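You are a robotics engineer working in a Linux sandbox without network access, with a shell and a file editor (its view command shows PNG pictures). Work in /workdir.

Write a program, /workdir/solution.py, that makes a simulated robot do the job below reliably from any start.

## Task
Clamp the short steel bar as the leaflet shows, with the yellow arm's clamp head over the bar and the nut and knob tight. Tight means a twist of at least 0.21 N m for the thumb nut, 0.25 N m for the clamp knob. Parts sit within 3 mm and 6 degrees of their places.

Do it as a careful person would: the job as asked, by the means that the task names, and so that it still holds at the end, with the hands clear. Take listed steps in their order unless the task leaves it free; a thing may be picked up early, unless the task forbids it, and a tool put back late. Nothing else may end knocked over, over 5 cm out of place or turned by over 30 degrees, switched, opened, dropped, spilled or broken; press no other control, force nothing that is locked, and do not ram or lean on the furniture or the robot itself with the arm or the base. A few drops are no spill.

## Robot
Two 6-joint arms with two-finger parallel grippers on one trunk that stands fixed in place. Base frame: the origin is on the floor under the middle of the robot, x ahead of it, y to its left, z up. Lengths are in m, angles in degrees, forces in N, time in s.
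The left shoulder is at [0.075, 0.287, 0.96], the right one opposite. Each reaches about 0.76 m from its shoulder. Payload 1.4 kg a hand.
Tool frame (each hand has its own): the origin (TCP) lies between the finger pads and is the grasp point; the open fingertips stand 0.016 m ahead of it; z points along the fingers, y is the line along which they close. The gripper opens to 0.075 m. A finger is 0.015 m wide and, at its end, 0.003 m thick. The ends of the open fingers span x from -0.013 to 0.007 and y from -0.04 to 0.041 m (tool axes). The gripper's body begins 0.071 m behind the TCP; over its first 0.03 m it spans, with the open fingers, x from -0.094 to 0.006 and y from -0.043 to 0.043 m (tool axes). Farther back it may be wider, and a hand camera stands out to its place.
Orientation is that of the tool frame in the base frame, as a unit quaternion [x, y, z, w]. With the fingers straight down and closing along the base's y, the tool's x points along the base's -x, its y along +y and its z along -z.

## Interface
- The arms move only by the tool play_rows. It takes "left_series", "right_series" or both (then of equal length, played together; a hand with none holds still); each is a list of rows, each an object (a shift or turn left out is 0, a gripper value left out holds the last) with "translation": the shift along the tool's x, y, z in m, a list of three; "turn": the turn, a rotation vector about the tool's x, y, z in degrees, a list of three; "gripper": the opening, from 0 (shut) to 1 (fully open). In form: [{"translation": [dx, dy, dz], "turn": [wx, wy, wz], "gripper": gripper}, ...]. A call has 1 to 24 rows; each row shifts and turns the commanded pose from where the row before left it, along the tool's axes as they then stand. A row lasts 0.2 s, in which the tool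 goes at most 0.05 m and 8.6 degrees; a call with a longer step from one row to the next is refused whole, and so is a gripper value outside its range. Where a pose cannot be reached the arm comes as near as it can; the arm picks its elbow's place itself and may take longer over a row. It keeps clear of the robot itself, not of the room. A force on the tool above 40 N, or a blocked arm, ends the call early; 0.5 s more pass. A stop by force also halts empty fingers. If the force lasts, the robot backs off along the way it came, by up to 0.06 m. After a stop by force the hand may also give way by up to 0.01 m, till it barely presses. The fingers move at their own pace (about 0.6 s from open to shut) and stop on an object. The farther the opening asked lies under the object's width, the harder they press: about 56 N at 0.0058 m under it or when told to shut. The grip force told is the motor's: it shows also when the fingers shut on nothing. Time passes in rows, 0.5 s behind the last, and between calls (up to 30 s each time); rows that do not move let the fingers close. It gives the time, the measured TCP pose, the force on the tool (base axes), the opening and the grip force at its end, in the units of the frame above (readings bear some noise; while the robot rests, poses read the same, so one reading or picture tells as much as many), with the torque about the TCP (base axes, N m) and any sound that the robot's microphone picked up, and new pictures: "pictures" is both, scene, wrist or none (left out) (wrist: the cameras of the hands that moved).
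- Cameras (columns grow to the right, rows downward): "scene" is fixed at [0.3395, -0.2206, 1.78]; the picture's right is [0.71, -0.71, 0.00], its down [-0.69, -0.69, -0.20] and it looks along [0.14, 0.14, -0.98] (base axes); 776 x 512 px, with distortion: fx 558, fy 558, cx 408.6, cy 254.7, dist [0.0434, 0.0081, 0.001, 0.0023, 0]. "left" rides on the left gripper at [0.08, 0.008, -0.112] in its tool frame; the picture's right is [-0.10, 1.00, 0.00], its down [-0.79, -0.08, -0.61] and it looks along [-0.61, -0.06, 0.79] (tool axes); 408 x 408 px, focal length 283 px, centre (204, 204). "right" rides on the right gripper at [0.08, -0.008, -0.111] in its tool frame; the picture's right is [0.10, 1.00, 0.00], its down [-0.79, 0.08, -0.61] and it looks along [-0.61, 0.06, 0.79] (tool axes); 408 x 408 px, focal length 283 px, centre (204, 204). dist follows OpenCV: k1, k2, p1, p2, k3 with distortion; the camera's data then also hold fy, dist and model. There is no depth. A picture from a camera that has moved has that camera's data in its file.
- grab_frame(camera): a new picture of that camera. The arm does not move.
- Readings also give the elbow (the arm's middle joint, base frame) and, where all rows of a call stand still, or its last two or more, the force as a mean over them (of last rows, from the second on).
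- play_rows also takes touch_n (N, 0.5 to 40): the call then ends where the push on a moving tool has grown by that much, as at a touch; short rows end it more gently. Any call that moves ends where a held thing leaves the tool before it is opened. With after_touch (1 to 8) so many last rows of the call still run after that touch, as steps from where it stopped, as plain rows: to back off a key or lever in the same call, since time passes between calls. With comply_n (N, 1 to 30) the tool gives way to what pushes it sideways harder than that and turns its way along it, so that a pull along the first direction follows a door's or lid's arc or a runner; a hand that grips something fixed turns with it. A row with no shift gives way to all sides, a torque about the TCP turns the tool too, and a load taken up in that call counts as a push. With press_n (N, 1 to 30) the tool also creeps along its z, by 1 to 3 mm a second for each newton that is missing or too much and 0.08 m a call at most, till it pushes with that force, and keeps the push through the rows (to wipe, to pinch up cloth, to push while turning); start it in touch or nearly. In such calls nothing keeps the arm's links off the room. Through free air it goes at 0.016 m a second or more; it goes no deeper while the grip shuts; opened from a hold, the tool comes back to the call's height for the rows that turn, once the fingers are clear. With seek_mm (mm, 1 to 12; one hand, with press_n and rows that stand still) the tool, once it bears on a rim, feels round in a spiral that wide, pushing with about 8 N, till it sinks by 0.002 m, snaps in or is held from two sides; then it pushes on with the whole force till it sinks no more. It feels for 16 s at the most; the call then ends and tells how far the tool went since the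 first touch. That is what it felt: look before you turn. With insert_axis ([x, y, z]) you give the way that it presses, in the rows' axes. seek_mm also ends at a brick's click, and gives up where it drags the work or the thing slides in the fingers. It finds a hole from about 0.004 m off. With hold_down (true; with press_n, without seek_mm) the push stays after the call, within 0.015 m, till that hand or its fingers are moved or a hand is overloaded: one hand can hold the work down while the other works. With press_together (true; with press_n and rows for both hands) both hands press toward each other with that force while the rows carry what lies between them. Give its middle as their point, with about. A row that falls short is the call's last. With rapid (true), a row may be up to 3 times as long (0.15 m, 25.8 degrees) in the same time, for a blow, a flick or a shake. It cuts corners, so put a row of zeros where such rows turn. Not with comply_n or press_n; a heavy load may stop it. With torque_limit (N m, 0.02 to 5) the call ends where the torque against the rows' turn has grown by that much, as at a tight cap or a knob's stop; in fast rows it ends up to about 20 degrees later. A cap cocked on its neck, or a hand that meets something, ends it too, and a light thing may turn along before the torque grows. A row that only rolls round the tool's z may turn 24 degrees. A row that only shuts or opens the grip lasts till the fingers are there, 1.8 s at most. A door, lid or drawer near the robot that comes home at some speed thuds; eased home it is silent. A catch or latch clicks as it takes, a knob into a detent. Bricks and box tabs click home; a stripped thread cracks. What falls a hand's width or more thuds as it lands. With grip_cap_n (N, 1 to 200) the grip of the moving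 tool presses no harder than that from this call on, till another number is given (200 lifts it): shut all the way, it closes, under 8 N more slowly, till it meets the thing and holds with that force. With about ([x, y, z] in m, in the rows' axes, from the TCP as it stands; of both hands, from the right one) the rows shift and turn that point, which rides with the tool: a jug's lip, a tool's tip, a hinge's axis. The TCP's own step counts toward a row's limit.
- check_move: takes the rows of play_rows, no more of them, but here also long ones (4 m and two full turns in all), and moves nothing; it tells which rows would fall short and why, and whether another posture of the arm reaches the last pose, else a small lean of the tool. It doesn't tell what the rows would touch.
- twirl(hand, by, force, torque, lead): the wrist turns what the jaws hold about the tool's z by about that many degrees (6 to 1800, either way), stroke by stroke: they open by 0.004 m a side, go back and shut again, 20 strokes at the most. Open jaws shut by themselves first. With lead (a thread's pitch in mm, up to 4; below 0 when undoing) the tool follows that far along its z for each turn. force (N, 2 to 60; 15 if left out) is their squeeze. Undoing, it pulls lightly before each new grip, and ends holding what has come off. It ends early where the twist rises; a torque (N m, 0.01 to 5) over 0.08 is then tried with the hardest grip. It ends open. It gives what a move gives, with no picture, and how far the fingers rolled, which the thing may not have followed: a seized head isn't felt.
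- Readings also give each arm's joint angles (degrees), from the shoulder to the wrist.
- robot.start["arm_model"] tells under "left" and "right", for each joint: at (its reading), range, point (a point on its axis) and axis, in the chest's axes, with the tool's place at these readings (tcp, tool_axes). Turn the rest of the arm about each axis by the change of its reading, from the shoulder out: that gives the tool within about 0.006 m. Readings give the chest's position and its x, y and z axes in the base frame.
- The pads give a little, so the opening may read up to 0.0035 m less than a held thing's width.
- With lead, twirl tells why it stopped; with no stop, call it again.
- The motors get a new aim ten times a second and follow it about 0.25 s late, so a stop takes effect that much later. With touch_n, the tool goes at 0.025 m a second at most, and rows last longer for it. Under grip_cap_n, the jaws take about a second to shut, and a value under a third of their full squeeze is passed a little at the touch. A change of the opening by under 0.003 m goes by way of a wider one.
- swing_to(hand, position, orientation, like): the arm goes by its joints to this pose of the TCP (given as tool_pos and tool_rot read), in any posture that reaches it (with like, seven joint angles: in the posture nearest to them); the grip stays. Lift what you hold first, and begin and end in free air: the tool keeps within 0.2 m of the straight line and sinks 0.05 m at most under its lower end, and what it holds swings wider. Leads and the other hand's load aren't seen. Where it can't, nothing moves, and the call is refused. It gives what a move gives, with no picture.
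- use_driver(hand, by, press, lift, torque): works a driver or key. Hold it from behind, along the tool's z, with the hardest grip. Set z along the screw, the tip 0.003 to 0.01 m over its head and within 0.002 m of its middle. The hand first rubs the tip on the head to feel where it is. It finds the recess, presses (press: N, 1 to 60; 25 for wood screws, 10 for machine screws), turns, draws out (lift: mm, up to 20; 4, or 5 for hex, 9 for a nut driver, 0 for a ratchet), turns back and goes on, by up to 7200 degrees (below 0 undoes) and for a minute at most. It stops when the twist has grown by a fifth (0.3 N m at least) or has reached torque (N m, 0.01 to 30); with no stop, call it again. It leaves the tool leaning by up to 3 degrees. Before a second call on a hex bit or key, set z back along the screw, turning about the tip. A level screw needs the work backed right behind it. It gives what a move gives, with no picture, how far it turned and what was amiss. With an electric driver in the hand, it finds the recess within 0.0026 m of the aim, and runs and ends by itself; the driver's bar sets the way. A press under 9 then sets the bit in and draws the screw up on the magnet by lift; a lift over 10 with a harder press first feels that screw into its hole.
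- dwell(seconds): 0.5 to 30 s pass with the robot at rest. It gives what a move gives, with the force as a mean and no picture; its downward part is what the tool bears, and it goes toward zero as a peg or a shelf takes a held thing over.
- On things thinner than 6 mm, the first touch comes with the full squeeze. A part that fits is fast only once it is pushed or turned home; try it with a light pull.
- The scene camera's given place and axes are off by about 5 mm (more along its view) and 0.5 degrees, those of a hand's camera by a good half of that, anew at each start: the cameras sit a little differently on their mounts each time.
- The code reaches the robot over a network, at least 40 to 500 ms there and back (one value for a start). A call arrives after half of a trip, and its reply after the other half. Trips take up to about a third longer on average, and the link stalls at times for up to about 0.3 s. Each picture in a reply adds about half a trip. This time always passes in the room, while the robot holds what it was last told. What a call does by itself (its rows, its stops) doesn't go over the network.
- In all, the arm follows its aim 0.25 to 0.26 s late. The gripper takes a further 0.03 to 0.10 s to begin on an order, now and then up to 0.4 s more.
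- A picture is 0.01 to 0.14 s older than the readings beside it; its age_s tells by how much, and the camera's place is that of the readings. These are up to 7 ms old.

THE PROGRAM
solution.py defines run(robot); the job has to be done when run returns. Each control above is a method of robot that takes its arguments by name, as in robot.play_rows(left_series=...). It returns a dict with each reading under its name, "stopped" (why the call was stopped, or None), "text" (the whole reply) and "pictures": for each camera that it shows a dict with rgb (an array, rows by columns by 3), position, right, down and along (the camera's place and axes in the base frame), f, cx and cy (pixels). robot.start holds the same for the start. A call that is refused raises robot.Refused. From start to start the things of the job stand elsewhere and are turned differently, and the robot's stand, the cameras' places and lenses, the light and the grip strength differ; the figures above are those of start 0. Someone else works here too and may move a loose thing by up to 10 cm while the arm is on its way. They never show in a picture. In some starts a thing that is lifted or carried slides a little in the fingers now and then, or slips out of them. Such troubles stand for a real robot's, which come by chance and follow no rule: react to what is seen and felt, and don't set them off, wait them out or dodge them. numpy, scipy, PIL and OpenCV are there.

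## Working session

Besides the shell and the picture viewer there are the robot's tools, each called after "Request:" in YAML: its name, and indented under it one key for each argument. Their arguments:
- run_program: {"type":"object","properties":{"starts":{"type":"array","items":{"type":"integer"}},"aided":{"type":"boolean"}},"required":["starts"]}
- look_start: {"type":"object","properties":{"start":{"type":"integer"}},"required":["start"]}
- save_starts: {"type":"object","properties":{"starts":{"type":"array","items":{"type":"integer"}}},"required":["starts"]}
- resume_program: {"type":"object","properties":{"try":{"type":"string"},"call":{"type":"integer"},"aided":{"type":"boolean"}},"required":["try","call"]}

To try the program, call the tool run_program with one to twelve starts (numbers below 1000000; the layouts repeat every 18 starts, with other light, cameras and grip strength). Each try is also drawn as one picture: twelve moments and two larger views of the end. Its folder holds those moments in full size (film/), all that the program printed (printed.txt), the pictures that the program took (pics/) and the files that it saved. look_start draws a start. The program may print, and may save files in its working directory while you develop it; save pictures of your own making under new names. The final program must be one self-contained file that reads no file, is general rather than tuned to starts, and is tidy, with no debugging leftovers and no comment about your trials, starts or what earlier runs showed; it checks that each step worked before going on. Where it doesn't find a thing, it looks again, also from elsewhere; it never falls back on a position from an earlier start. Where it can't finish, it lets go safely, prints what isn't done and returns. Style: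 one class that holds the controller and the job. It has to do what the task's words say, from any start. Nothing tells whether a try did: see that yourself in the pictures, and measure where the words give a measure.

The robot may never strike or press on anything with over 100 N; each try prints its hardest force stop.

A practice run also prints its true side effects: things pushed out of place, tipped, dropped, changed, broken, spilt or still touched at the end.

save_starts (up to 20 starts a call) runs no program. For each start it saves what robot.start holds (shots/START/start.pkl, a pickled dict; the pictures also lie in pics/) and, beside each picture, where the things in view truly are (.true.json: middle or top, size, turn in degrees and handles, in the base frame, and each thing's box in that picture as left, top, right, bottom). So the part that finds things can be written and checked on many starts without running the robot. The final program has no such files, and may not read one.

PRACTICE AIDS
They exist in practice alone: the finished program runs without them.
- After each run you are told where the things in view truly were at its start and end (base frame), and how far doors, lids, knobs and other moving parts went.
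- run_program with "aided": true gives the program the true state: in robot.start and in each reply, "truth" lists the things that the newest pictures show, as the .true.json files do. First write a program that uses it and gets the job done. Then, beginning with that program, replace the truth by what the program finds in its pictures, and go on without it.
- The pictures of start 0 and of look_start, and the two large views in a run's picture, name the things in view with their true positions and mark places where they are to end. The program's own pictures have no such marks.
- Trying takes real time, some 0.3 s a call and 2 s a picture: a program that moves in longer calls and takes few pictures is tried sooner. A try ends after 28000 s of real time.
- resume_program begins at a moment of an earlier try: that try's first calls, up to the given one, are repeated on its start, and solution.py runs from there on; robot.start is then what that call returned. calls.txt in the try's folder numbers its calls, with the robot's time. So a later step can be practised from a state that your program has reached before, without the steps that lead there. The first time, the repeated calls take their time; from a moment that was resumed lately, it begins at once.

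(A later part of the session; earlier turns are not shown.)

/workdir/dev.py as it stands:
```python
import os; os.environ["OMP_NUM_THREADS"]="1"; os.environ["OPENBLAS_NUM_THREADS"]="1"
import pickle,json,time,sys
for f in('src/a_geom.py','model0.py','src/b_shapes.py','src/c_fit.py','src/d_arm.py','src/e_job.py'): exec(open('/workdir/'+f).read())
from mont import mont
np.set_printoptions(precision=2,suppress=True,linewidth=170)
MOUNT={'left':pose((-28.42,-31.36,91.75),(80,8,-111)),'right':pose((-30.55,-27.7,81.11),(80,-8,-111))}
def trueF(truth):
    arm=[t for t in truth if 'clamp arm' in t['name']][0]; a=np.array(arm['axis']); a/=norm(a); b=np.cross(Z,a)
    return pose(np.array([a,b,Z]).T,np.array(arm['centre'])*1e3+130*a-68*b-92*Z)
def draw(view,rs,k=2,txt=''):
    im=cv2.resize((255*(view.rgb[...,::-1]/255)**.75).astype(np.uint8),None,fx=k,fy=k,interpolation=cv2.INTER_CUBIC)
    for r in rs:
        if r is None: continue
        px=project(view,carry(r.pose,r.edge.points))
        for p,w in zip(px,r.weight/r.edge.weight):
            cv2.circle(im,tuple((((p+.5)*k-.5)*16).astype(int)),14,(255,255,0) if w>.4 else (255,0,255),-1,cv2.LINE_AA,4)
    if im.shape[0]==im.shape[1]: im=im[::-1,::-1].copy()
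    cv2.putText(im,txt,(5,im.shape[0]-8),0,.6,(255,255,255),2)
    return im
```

```bash
cd /workdir && cat harness.py cfg.py solution.py t11.py; cat o sm m; cat zoom.py
```

```text
"""Development wrapper: logs, overlay pictures, checkpoints.  cfg.py says what to do."""
from dev import *
import functools, traceback
class Proxy:
    def __init__(s, robot, log): s.r=robot; s.start=robot.start; s.Refused=robot.Refused; s.n=0; s.log=log
    def __getattr__(s,k):
        f=getattr(s.r,k)
        def g(**kw):
            try: r=f(**kw)
            except s.Refused as e: s.log(f'REFUSED {k} {e}'); raise
            s.n+=1; s.truth=r.get('truth'); r['_call']=k; r['_kw']=kw; return r
        return g
def fmt(x):
    if isinstance(x,np.ndarray):
        if x.shape==(4,4): return '<%.1f %.1f %.1f y%.0f t%.0f>'%(*x[:3,3],heading(x[:3,0]),np.degrees(np.arccos(min(1,abs(x[2,2])))))
        return str(x.round(1)) if x.size<9 else '[..]'
    if isinstance(x,Record):
        if hasattr(x,'name'): return x.name
        if hasattr(x,'direct'): return f'move({x.hand.name} lean{x.grip.lean} w{x.grip.width} cost{x.cost:.1f} to{fmt(x.target)} {"direct" if x.direct else "relay"})'
        if hasattr(x,'share'): return 'fit(%.2f %.0f)'%(x.share,getattr(x,'matched',0))
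        return 'rec'
    if isinstance(x,float): return '%.2f'%x
    if isinstance(x,(list,tuple)): return '['+','.join(fmt(i) for i in x[:4])+']'
    if callable(x): return 'fn'
    return str(x)
NAMES={'steel bar':'short steel bar','ram':'small ram'}
QUIET={'take','told_tool','shoulder','misreading','tool','mount','camera','angles','sensitivity','learn','bodies','own_bodies','surroundings','view','masks','sight','leeway','levelled','coverage','try_pose','floor','headings','obstacles','gaps','costs','grasps','play','glide','line','new_hand','part','spot','jaws','slide','load','holding','carried','ways','rest_height','guesses','other','observe','lead','coax','check_grip','lose'}
class Dev(BarClamp):
    def __init__(s,robot,verbose=1):
        s.f=open('out.txt','w',buffering=1); s.g=open('replies.txt','w',buffering=1); s.depth=0; s.F=None; s.truth={}; s.verbose=verbose; s.base=0; s.t0=time.process_time()
        os.makedirs('dbg',exist_ok=True); os.makedirs('ck',exist_ok=True)
        super().__init__(Proxy(robot,s.log))
    def log(s,*a): print(' '*s.depth+' '.join(fmt(x) for x in a),file=s.f)
    def n(s): return s.robot.n+s.base
    def overlay(s,h):
        v=h.view; k=2
        im=cv2.resize((255*(v.rgb[...,::-1]/255)**.75).astype(np.uint8),None,fx=k,fy=k,interpolation=cv2.INTER_CUBIC)
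        bs=s.surroundings(h); up=s.camera(h)[2,:3]
        for i,(so,T) in enumerate(bs):
            if not len(so) or so[0].colour=='hand': continue
            try: e=outline(v,so,T,bs[:i]+bs[i+1:],up)
            except Exception: continue
            for p in project(v,carry(T,e.points)): cv2.circle(im,tuple((((p+.5)*k-.5)*16).astype(int)),12,(255,255,0),-1,cv2.LINE_AA,4)
        im=im[::-1,::-1].copy(); cv2.putText(im,f'{s.n()} {h.name}',(5,20),0,.7,(255,255,255),2)
        cv2.imwrite(f'dbg/{s.n():04d}{h.name[0]}.jpg',im)
        s.save(f'v{s.n():04d}{h.name[0]}',h)
    def take(s,r):
        if hasattr(s,'parts'):
            s.n_=s.robot.n; s.robot.n-=1
            for h in s.hands:
                if h.view is not None: s.overlay(h)
            s.robot.n=s.n_
        super().take(r)
        tr=s.robot.truth if s.robot.n else r.get('truth')
        if tr:
            th=tr['things'] if isinstance(tr,dict) else tr
            if s.F is None and any('clamp arm' in t['name'] and t['now']==0 for t in th): s.F=trueF(th)
            s.truth=th
        if '_call' in r and not r.get('_seen'):
            r['_seen']=True; print('#',s.n(),r['_call'],json.dumps(r['_kw'],default=str)[:3000],'\n',r['text'],file=s.g)
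            extra=[l for l in r['text'].split('\n') if 'joints allow' not in l and 'head pan' not in l and 'stops so far' not in l and not l.startswith(('clock','left_','right_','chest')) and l.strip() and 'picture' not in l.lower()]
            kw={k:v for k,v in r['_kw'].items() if k not in('left_series','right_series','pictures','position','orientation','hand','camera')}
            if r['stopped'] or kw or s.verbose>=2 or r['_call'] not in ('play_rows','grab_frame'):
                hn=r['_kw'].get('hand') or r['_kw'].get('camera') or ('left' if 'left_series' in r['_kw'] else 'right'); h=s.hands[hn=='right']
                s.log(f'#{s.n()} {r["_call"]}',kw or '',s.tool(h),'F',np.array(r[hn+'_wrist_force']),'w%.1f'%h.opening,r['stopped'] or '',' | '.join(extra)[:300])
            elif extra: s.log(f'#{s.n()}',' | '.join(extra)[:200])
        return r
    def true_error(s,part,T):
        """estimate minus truth"""
        if s.F is None: return ''
        c=carry(T,part.kind.middle); ts=[t for t in s.truth if t['name']==NAMES.get(part.name,part.name)]
        if not ts: return ''
        t=min(ts,key=lambda t:norm(carry(inv(s.F),np.array(t['centre'])*1e3)-c)); tc=carry(inv(s.F),np.array(t['centre'])*1e3)
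        return 'true %s y%.0f t%d err %s'%(tc.round(1),wrapped(t['yaw']-heading(s.F[:3,0])),t['tilt'],(c-tc).round(1))
    def accept(s,h,p,f):
        super().accept(h,p,f); s.log('=',p,p.pose,'sh%.2f cov%.2f sc%.2f'%(f.share,f.cover.share,getattr(f,'score',0)),s.true_error(p,p.pose))
    def play(s,h,path,*a,**k):
        q=h.angles; r=super().play(h,path,*a,**k)
        if s.verbose==1.5: s.log(f'#{s.n()}',s.tool(h)[:3,3],'aim-q',str((path[-1]-h.angles).round(2)),'dq',str((h.angles-q).round(2)),'F',np.array(s.reply[h.name+'_wrist_force']))
        return r
    def learn(s,h,f,where,*a):
        t=s.tool(h); super().learn(h,f,where,*a)
        if not a: s.log('fix',f,'tool moved',s.tool(h)[:3,3]-t[:3,3])
    def sight_load(s,h,*a,**k):
        r=super().sight_load(h,*a,**k); T=s.camera(h)@h.held.seen
        s.log('load',T,'inhand',twist_between(inv(h.held.grip.tool),s.mount(h)@h.held.seen),'w%.1f'%h.opening,s.true_error(h.held.part,T)); return r
    def save(s,name,viewer=None):
        def hand(h):
            d=dict(vars(h))
            d['view']=None if h is not viewer else Record(**{k:(v.astype(np.float16) if k=='rgb' else v) for k,v in vars(h.view).items() if k!='masks'})
            if h.held: d['held']=dict(vars(h.held),part=[p is h.held.part for p in s.parts].index(True))
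            return d
        d={k:v for k,v in vars(s).items() if k not in('f','g','robot','hands','parts','reply','depth','verbose','t0','frame')}
        d.update(base=s.n(),_hands=[hand(h) for h in s.hands],_parts=[{k:v for k,v in vars(p).items() if k!='kind'} for p in s.parts],_frame=len(s.frame))
        pickle.dump(d,open(f'ck/{name}.pkl','wb'))
    def restore(s,path):
        d=pickle.load(open(path,'rb'))
        for p,q in zip(s.parts,d.pop('_parts')): vars(p).update(q)
        for h,q in zip(s.hands,d.pop('_hands')):
            vars(h).update(q)
            if h.view is not None: h.view.rgb=h.view.rgb.astype(np.float32)
            if h.held: h.held=Record(**dict(q['held'],part=s.parts[q['held']['part']]))
        n=d.pop('_frame'); vars(s).update(d)
        s.frame=[] if not n else FIXTURE if s.carriage is not None else FIXTURE+carriage_solids(s.station)
    def mark(s,name):
        s.save(name); s.log(f'=== CHECKPOINT {name} call {s.n()} clock {s.reply["clock"]} cpu {time.process_time()-s.t0:.0f}')
def wrap(name,f):
    @functools.wraps(f)
    def g(s,*a,**k):
        s.log(f'>{name}',*a,*[f'{x}={fmt(y)}' for x,y in k.items()],f'@{s.n()}') if name not in BRIEF else None
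        s.depth+=1; t=time.process_time()
        try: r=f(s,*a,**k)
        finally: s.depth-=1
        t=time.process_time()-t
        if name in BRIEF:
            if name=='settle': s.log(f'settle {r} @{s.n()}',s.tool(a[0])[:3,3]-a[1][:3,3])
            elif name=='travel': s.log(f'travel @{s.n()}',a[0],a[1],r)
            elif r is False or t>3: s.log(name,*a[1:2],r,f'@{s.n()} {t:.1f}s')
        elif r is not None or t>3: s.log(f'<{name}',r,f'{t:.1f}s')
        return r
    return g
BRIEF={'settle','travel','accept','sight_fixture','sight_fingers','track','sight_load','scan','anchor','park'}
for name,f in vars(BarClamp).items():
    if callable(f) and not isinstance(f,staticmethod) and not name.startswith('_') and name not in QUIET: setattr(Dev,name,wrap(name,getattr(Dev,name)))
def offline(path):
    class R: start=pickle.load(open('/workdir/shots/0/start.pkl','rb')); Refused=Exception
    cwd=os.getcwd(); os.makedirs('/tmp/off',exist_ok=True); os.chdir('/tmp/off'); s=Dev(R()); os.chdir(cwd); s.f=sys.stdout
    if path: s.restore(path)
    return s
def run(robot):
    g=dict(globals()); exec(open('/workdir/cfg.py').read(),g)
    start=robot.start
    if g.get('RESUME'):
        class R:
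            start=pickle.load(open('/workdir/shots/0/start.pkl','rb')); Refused=robot.Refused
            def __getattr__(s,k): return getattr(robot,k)
        s=Dev(R(),g.get('VERBOSE',1)); s.restore(g['RESUME']); s.reply=start
    else: s=Dev(robot,g.get('VERBOSE',1))
    try: g['job'](s)
    except Exception: s.log(traceback.format_exc()); print(traceback.format_exc()[-600:])
    for h in s.hands:
        if h.view is not None: s.overlay(h)
    s.mark('end')
def job(s):
    rng=np.random.default_rng(1); out=[]
    h=s.hands[0]; s.park(s.hands[1]); s.play(h,[h.aim],opening=50); s.jaws(h,50)
    A=h.shoulder@frames(h.aim)[-1]
    def row(A,B):
        t=twist_between(A,B); return {'turn':t[:3].tolist(),'translation':(t[3:]/1000).tolist()}
    t0=time.time()
    while len(out)<900 and time.time()-t0<400:
        T=pose(Z*rng.uniform(0,360),(rng.uniform(170,240),rng.uniform(0,340),rng.uniform(752,800)))@pose(Y*(180-rng.uniform(-45,45)))@pose(X*rng.uniform(-15,15))
        q=angles_for(inv(h.shoulder)@T)
        if (q<RANGES[:,0]+2).any() or (q>RANGES[:,1]-2).any(): continue
        b=off_body(T[None])[0]
        if not -35<b<12: continue
        U=shift(90,0,60)@T; qu=angles_for(inv(h.shoulder)@U)
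        if (qu<RANGES[:,0]+2).any() or (qu>RANGES[:,1]-2).any(): continue
        M=h.shoulder@frames((h.aim+qu)/2)[-1]
        r=s.robot.r.check_move(left_series=[row(A,M),row(M,U),row(U,T)])
        out.append((T,b,r['text'] if isinstance(r,dict) else r))
    pickle.dump(out,open('guard2.pkl','wb'))
import sys; sys.path.insert(0,'/workdir')
from harness import run
from harness import *
import glob
s=offline(None); s.log=lambda *a:None
def setup(s,n):
    th=json.load(open(f'shots/{n}/pics/000_scene.true.json')); th=th['things'] if isinstance(th,dict) else th
    for c in('left','right'):
        o=json.load(open(f'shots/{n}/pics/000_{c}.true.json')); o=o['things'] if isinstance(o,dict) else o
        th+=[t for t in o if t['centre'] not in [u['centre'] for u in th]]
    if not any('clamp arm' in t['name'] for t in th): th.append(dict(name='clamp arm',centre=[.543,-.19,.832],axis=[0,-1.,0]))
    F=trueF(th); s.fixture=F; s.frame=FIXTURE+carriage_solids(PARKED)
    for p in s.parts: p.pose=None
    for t in th:
        for p in s.parts:
            if p.pose is None and NAMES.get(p.name,p.name)==t['name']:
                c=carry(inv(F),np.array(t['centre'])*1e3); p.pose=pose(Z*(t['yaw']-heading(F[:3,0])),(c[0],c[1],{'steel bar':7.7,'index pin':2}.get(p.name,0))); break
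    s.part('holder').pose=shift(185,0,0)
    return F
if __name__=='__main__':
  for n in range(18):
    F=setup(s,n); o=f'{n:2d} '
    for p in s.parts[:-1]:
        if p.name in('steel bar',): p.pose=None; continue
        if p.pose is None: o+=f'| {p.name[:5]} ?'; continue
        d=[norm((F@p.pose)[:2,3]-h.shoulder[:2,3]) for h in s.hands]
        c=[s.grasps(h,p,p.pose,22) for h in s.hands] if 0 else None
        w,p.pose=p.pose,None
        c=[s.grasps(h,p,w,16)[0] for h in s.hands]; p.pose=None
        i=int(c[1].min()<c[0].min())
        o+=f'|{p.name.split()[-1][:4]} {"LR"[i]}{min(d):.0f} {p.kind.grips[c[i].argmin()].lean} {c[i].min():.0f}'
    print(o)
#!/bin/bash
# o [pattern] : latest run's log from the first line that matches
d=${D:-$(ls -d /workdir/runs/* | tail -1)}; echo $d
awk -v p="${1:-.}" 'f||$0~p{f=1;print}' $d/out.txt | cut -c1-${W:-220} | head -${2:-80}
#!/bin/bash
# sm n : summary of the last n runs
for d in $(ls -d /workdir/runs/* | tail -${1:-1}); do echo "== $d"; grep -E "${P:-CHECKPOINT|stopped|out of reach|Error|Trouble|Dropped|REFUSED|<plan|pick False|track .* False}" $d/out.txt | sed 's/=== CHECKPOINT/CK/; s/^ *//' | cut -c1-${W:-130}; done
#!/bin/bash
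# m cols scale names... : montage of the latest run's overlays
d=${D:-$(ls -d /workdir/runs/* | tail -1)}; c=$1; s=$2; shift; shift; f=""
for n in "$@"; do f="$f $(ls $d/dbg/$(printf %04d $n)*.jpg)"; done
python3 /workdir/mont.py /workdir/v/a.png $c $s $f
from harness import *
def zoom(s,h,point,k=6,r=60,dots=True):
    v=h.view
    px=project(v,carry(inv(s.camera(h)),point)); x,y=px.astype(int)
    im=cv2.resize((255*(v.rgb[...,::-1]/255)**.6).astype(np.uint8),None,fx=k,fy=k,interpolation=cv2.INTER_CUBIC)
    bs=s.surroundings(h); up=s.camera(h)[2,:3]
    for i,(so,T) in enumerate(bs*dots):
        if not len(so) or so[0].colour=='hand': continue
        try: e=outline(v,so,T,bs[:i]+bs[i+1:],up)
        except Exception: continue
        for p in project(v,carry(T,e.points)): cv2.circle(im,tuple((((p+.5)*k-.5)*16).astype(int)),24,(255,255,0),-1,cv2.LINE_AA,4)
    im=np.pad(im,((r*k,r*k),(r*k,r*k),(0,0)))
    return im[y*k:(y+2*r)*k,x*k:(x+2*r)*k][::-1,::-1]
if __name__=='__main__':
    # zoom.py part k r ck...
    s=offline(None); ims=[]
    for f in sys.argv[4:]:
        s.restore(f); h=[h for h in s.hands if h.view is not None][0]
        if ',' in sys.argv[1]: pt=np.array(eval(sys.argv[1]),float)
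        else:
            p=[p for p in s.parts if sys.argv[1] in p.name][0]; pt=carry(p.pose if p.pose is not None else s.load(h),p.kind.middle)
        ims.append(zoom(s,h,pt,int(sys.argv[2]),int(sys.argv[3])))
    cv2.imwrite('v/a.png',np.hstack(ims))
```

```bash
cd /workdir && cat dev.py t14.py; ls start0/pics shots | head -50; cat shots/0/pics/000_scene.true.json | head -c 5000
```

```text
import os; os.environ["OMP_NUM_THREADS"]="1"; os.environ["OPENBLAS_NUM_THREADS"]="1"
import pickle,json,time,sys
for f in('src/a_geom.py','model0.py','src/b_shapes.py','src/c_fit.py','src/d_arm.py','src/e_job.py'): exec(open('/workdir/'+f).read())
from mont import mont
np.set_printoptions(precision=2,suppress=True,linewidth=170)
MOUNT={'left':pose((-28.42,-31.36,91.75),(80,8,-111)),'right':pose((-30.55,-27.7,81.11),(80,-8,-111))}
def trueF(truth):
    arm=[t for t in truth if 'clamp arm' in t['name']][0]; a=np.array(arm['axis']); a/=norm(a); b=np.cross(Z,a)
    return pose(np.array([a,b,Z]).T,np.array(arm['centre'])*1e3+130*a-68*b-92*Z)
def draw(view,rs,k=2,txt=''):
    im=cv2.resize((255*(view.rgb[...,::-1]/255)**.75).astype(np.uint8),None,fx=k,fy=k,interpolation=cv2.INTER_CUBIC)
    for r in rs:
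        if r is None: continue
        px=project(view,carry(r.pose,r.edge.points))
        for p,w in zip(px,r.weight/r.edge.weight):
            cv2.circle(im,tuple((((p+.5)*k-.5)*16).astype(int)),14,(255,255,0) if w>.4 else (255,0,255),-1,cv2.LINE_AA,4)
    if im.shape[0]==im.shape[1]: im=im[::-1,::-1].copy()
    cv2.putText(im,txt,(5,im.shape[0]-8),0,.6,(255,255,255),2)
    return im
from t11 import *
for n,name in((1,'clamp knob'),(4,'clamp knob'),(13,'clamp knob'),(15,'clamp knob'),(17,'clamp knob'),(2,'thumb nut'),(7,'thumb nut')):
    F=setup(s,n); p=s.part(name); w=p.pose
    for q in s.parts[:-1]:
        if name=='clamp knob' or q is p: q.pose=None
    print(n,w[:2,3])
    for roll in(0,-15,15,-30,30,-45,45):
      o=''
      for z,tip in((14,0),(22,0),(22,5)) if name=='clamp knob' else((11.5,0),(14,0),(12,5)):
        G=[(lean,az,pose(Z*az,(0,0,z))@pose(Y*(180-lean))@pose(Z*roll)@pose(at=-PAD-tip*Z)) for lean in range(30,70,2) for az in range(0,360,5)]
        c=s.costs(s.hands[1],np.array([w@g[2] for g in G]),p.kind.grips[0].width+16,(p.kind.solids,w),(0,HOVER)); i=c.argmin()
        o+=f' | z{z} tip{tip} '+(f'c{c[i]:.1f} lean{G[i][0]} az{G[i][1]} n{(c<99).sum()}' if c[i]<99 else '-')
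      print('   roll',roll,o)
shots:
0
1
10
11
12
13
14
15
16
17
2
3
4
5
6
7
8
9

start0/pics:
000_left.json
000_left.png
000_right.json
000_right.png
000_scene.json
000_scene.png
{"time_s": 0.0, "things": [{"name": "vee block", "centre": [0.281, 0.017, 0.755], "size": [0.045, 0.025, 0.03], "yaw": 48.0, "tilt": 0, "foot_top_z": [0.74, 0.77], "box": [280, 285, 297, 312]}, {"name": "vee block", "centre": [0.231, 0.169, 0.755], "size": [0.045, 0.025, 0.03], "yaw": -17.0, "tilt": 0, "foot_top_z": [0.74, 0.77], "box": [196, 247, 224, 272]}, {"name": "end stop", "centre": [0.43, 0.236, 0.753], "size": [0.028, 0.064, 0.026], "yaw": -115.0, "tilt": 0, "foot_top_z": [0.74, 0.766], "box": [262, 150, 289, 174]}, {"name": "short steel bar", "centre": [0.361, 0.113, 0.76], "size": [0.025, 0.12, 0.025], "yaw": -45.0, "tilt": 4, "foot_top_z": [0.747, 0.774], "box": [277, 199, 294, 265]}, {"name": "index pin", "centre": [0.636, -0.177, 0.767], "size": [0.022, 0.022, 0.05], "yaw": -45.0, "tilt": 0, "foot_top_z": [0.742, 0.792], "box": [494, 229, 507, 242]}, {"name": "small ram", "centre": [0.679, -0.219, 0.776], "size": [0.014, 0.014, 0.072], "yaw": -45.0, "tilt": 0, "foot_top_z": [0.74, 0.812], "box": [528, 228, 541, 241]}, {"name": "thumb nut", "centre": [0.588, -0.274, 0.748], "size": [0.028, 0.028, 0.015], "yaw": -10.0, "tilt": 0, "foot_top_z": [0.74, 0.755], "box": [511, 286, 527, 301]}, {"name": "clamp knob", "centre": [0.67, -0.344, 0.754], "size": [0.04, 0.04, 0.028], "yaw": -77.0, "tilt": 0, "foot_top_z": [0.74, 0.769], "box": [564, 278, 590, 301]}, {"name": "small clamp arm", "centre": [0.483, 0.073, 0.832], "handles": [[0.474, 0.064, 0.832]], "moves": "slides", "axis": [0.71, -0.71, 0.0], "now": 0.0, "shut_open": [0.0, 0.164], "box": [328, 148, 358, 241]}]}
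```

View /workdir/start0/pics/000_scene.png

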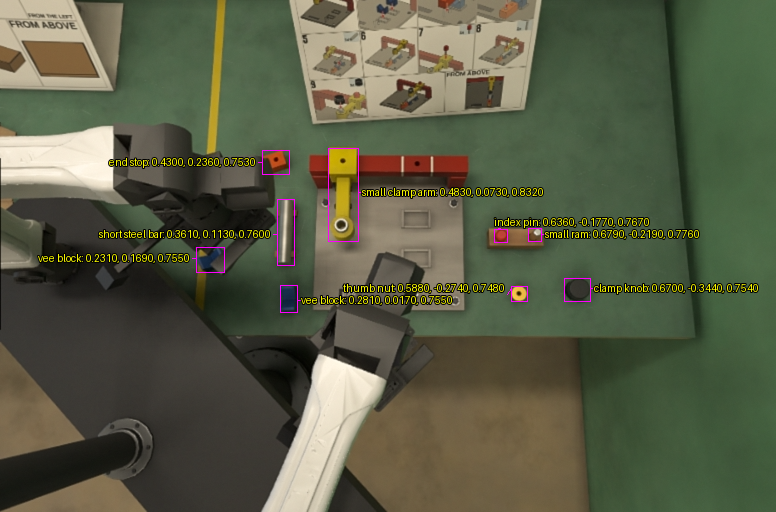

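```bash
cd /workdir && ls v runs | head -80; ls -la runs/00[2-5]*/ | head -60
```

```text
runs:
002_start6
003_start6
004_start24
004_start6
005_start6
006_start6
007_start6
008_start24
008_start6
009_start24
010_start24
011_start0
012_start0
013_start0
014_start0
015_start0
016_start0
017_start0
018_start0
019_start0
020_start0
021_start0
022_start0
023_start0
024_start0
025_start1
025_start2
026_start0
027_start1
028_start1
029_start1
030_start13

v:
004_start24.png
004_start6.png
a.png
b.png
c.png
left.png
right.png
runs/002_start6/:
total 12
drwxr-xr-x  3 agent agent 4096 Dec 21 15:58 .
drwxr-xr-x 34 agent agent 4096 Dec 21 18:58 ..
drwxr-xr-x  2 agent agent 4096 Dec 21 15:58 pics

runs/003_start6/:
total 8120
drwxr-xr-x  4 agent agent    4096 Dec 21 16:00 .
drwxr-xr-x 34 agent agent    4096 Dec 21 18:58 ..
-rw-r--r--  1 agent agent     326 Jan  1  1970 calls.txt
drwxr-xr-x  2 agent agent    4096 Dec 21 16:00 film
-rw-r--r--  1 agent agent 1231966 Jan  1  1970 film.png
-rw-r--r--  1 agent agent 7048200 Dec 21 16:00 log.pkl
drwxr-xr-x  2 agent agent    4096 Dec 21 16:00 pics
-rw-r--r--  1 agent agent    6640 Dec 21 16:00 printed.txt
-rw-r--r--  1 agent agent    2997 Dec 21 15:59 solution.py

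runs/004_start24/:
total 27372
drwxr-xr-x  4 agent agent     4096 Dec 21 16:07 .
drwxr-xr-x 34 agent agent     4096 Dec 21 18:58 ..
-rw-r--r--  1 agent agent     1048 Jan  1  1970 calls.txt
drwxr-xr-x  2 agent agent     4096 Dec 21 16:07 film
-rw-r--r--  1 agent agent  1410758 Jan  1  1970 film.png
-rw-r--r--  1 agent agent 26577422 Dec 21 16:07 log.pkl
drwxr-xr-x  2 agent agent     4096 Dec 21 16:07 pics
-rw-r--r--  1 agent agent     9372 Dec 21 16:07 printed.txt
-rw-r--r--  1 agent agent     2338 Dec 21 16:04 solution.py

runs/004_start6/:
total 27408
drwxr-xr-x  4 agent agent     4096 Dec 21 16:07 .
drwxr-xr-x 34 agent agent     4096 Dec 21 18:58 ..
-rw-r--r--  1 agent agent     1048 Jan  1  1970 calls.txt
drwxr-xr-x  2 agent agent     4096 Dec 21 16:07 film
-rw-r--r--  1 agent agent  1447819 Jan  1  1970 film.png
-rw-r--r--  1 agent agent 26577520 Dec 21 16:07 log.pkl
drwxr-xr-x  2 agent agent     4096 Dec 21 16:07 pics
-rw-r--r--  1 agent agent     9375 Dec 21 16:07 printed.txt
-rw-r--r--  1 agent agent     2338 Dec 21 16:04 solution.py

runs/005_start6/:
total 1164
drwxr-xr-x  4 agent agent    4096 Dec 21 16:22 .
drwxr-xr-x 34 agent agent    4096 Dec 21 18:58 ..
-rw-r--r--  1 agent agent     887 Jan  1  1970 calls.txt
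drwxr-xr-x  2 agent agent    4096 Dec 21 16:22 film
-rw-r--r--  1 agent agent 1152061 Jan  1  1970 film.png
-rw-r--r--  1 agent agent    5757 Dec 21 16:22 out.txt
drwxr-xr-x  2 agent agent    4096 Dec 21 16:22 pics
-rw-r--r--  1 agent agent     762 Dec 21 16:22 printed.txt
-rw-r--r--  1 agent agent    2615 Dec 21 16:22 solution.py
```

```bash
cd /workdir && python3 -c "
import cv2
im=cv2.imread('start0/pics/000_scene.png')[0:130,280:550]
cv2.imwrite('v/a.png',cv2.resize(im,None,fx=5,fy=5,interpolation=cv2.INTER_CUBIC))"; cat runs/029_start1/out.txt | cut -c1-200 | tail -40; ls runs/029_start1; du -sh runs; df -h /workdir | tail -1
```

```text
#305 play_rows {'grip_cap_n': 200} <-0.7 -113.5 57.4 y-101 t10> F [ 0.1  0.1 -0.2] w25.3  
shut yaw 168.8 F [ 0.1  0.1 -0.2] M [-0.15  0.    0.16] g51 . ] y-33 t0  []
0.10 yaw 168.8 F [0.2 0.1 0.2] M [-0.05 -0.05  0.11] g50 . ] y-33 t0  []
0.20 yaw 168.8 F [0.4 0.6 0.2] M [-0.01  0.08  0.19] g50 . ] y-33 t0  []
0.30 yaw 168.6 F [-0.4  0.9  0. ] M [-0.02  0.09  0.23] g50 . ] y-33 t0  []
0.30 yaw 168.4 F [ 0.6 -0.4 -0.3] M [-0.05  0.07  0.23] g50 . ] y-33 t0  []
0.40 yaw 168.1 F [1.  1.6 0.5] M [-0.07  0.12  0.27] g51 . ] y-34 t0  []
0.40 yaw 167.7 F [0.7 1.9 0.3] M [-0.08  0.13  0.29] g51 . ] y-34 t0  []
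0.50 yaw 167.0 F [1.7 0.8 0.4] M [-0.03  0.1   0.33] g51 . ] y-35 t0  []
0.50 yaw 166.5 F [ 1.1  0.6 -0.3] M [-0.02  0.12  0.32] g51 . ] y-35 t0  []
0.60 yaw 165.5 F [1.6 1.4 0.4] M [0.   0.18 0.37] g50 . ] y-36 t0  []
0.60 yaw 164.7 F [4.1 3.3 0.3] M [-0.05  0.14  0.36] g51 . ] y-37 t0  []
0.70 yaw 163.5 F [3.9 3.1 0.1] M [-0.11  0.19  0.38] g51 . ] y-38 t0  []
0.70 yaw 162.2 F [0.8 1.  0.1] M [-0.04  0.07  0.41] g50 . ] y-39 t0  []
0.80 yaw 160.6 F [ 0.9  1.1 -0.1] M [-0.04  0.    0.49] g51 . ] y-41 t0  []
0.80 yaw 159.3 F [-1.6 -1.  -0.5] M [ 0.08 -0.02  0.54] g51 . ] y-42 t0  []
0.90 yaw 157.8 F [-1.3 -1.   0. ] M [0.11 0.   0.54] g50 . ] y-44 t0  []
1 yaw 155.8 F [-1.  -0.3  0.1] M [0.28 0.03 0.61] g51 . ] y-45 t0  []
1.10 yaw 153.6 F [-0.4 -0.8  0.2] M [ 0.1  -0.06  0.66] g51 . ] y-47 t0  []
1.20 yaw 151.1 F [-2.7 -1.2 -0.2] M [ 0.03 -0.02  0.68] g52 . ] y-49 t0  []
1.30 yaw 148.6 F [-2.9 -1.1  0.1] M [ 0.07 -0.1   0.8 ] g52 . ] y-51 t0  []
1.40 yaw 146.1 F [2.4 2.2 1.7] M [ 0.06 -0.08  0.88] g52 . ] y-53 t0  []
1.60 yaw 142.8 F [1.8 1.4 0.4] M [ 0.05 -0.09  1.02] g51 . ] y-56 t0  []
1.80 yaw 137.4 F [1.3 1.7 0.7] M [ 0.03 -0.13  0.81] g54 . ] y-57 t0  []
2 yaw 130.0 F [-1.6  0.9  0.6] M [-0.13 -0.17  0.67] g53 . ] y-58 t0  []
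2.30 yaw 121.0 F [3.1 3.1 1.1] M [-0.24 -0.11  0.66] g52 . ] y-58 t0  []
=== CHECKPOINT end call 329 clock 622.3 cpu 1
calls.txt
ck
dbg
film
film.png
out.txt
printed.txt
replies.txt
solution.py
678M	runs
/dev/vda        252G  2.4G   79G   3% /
```

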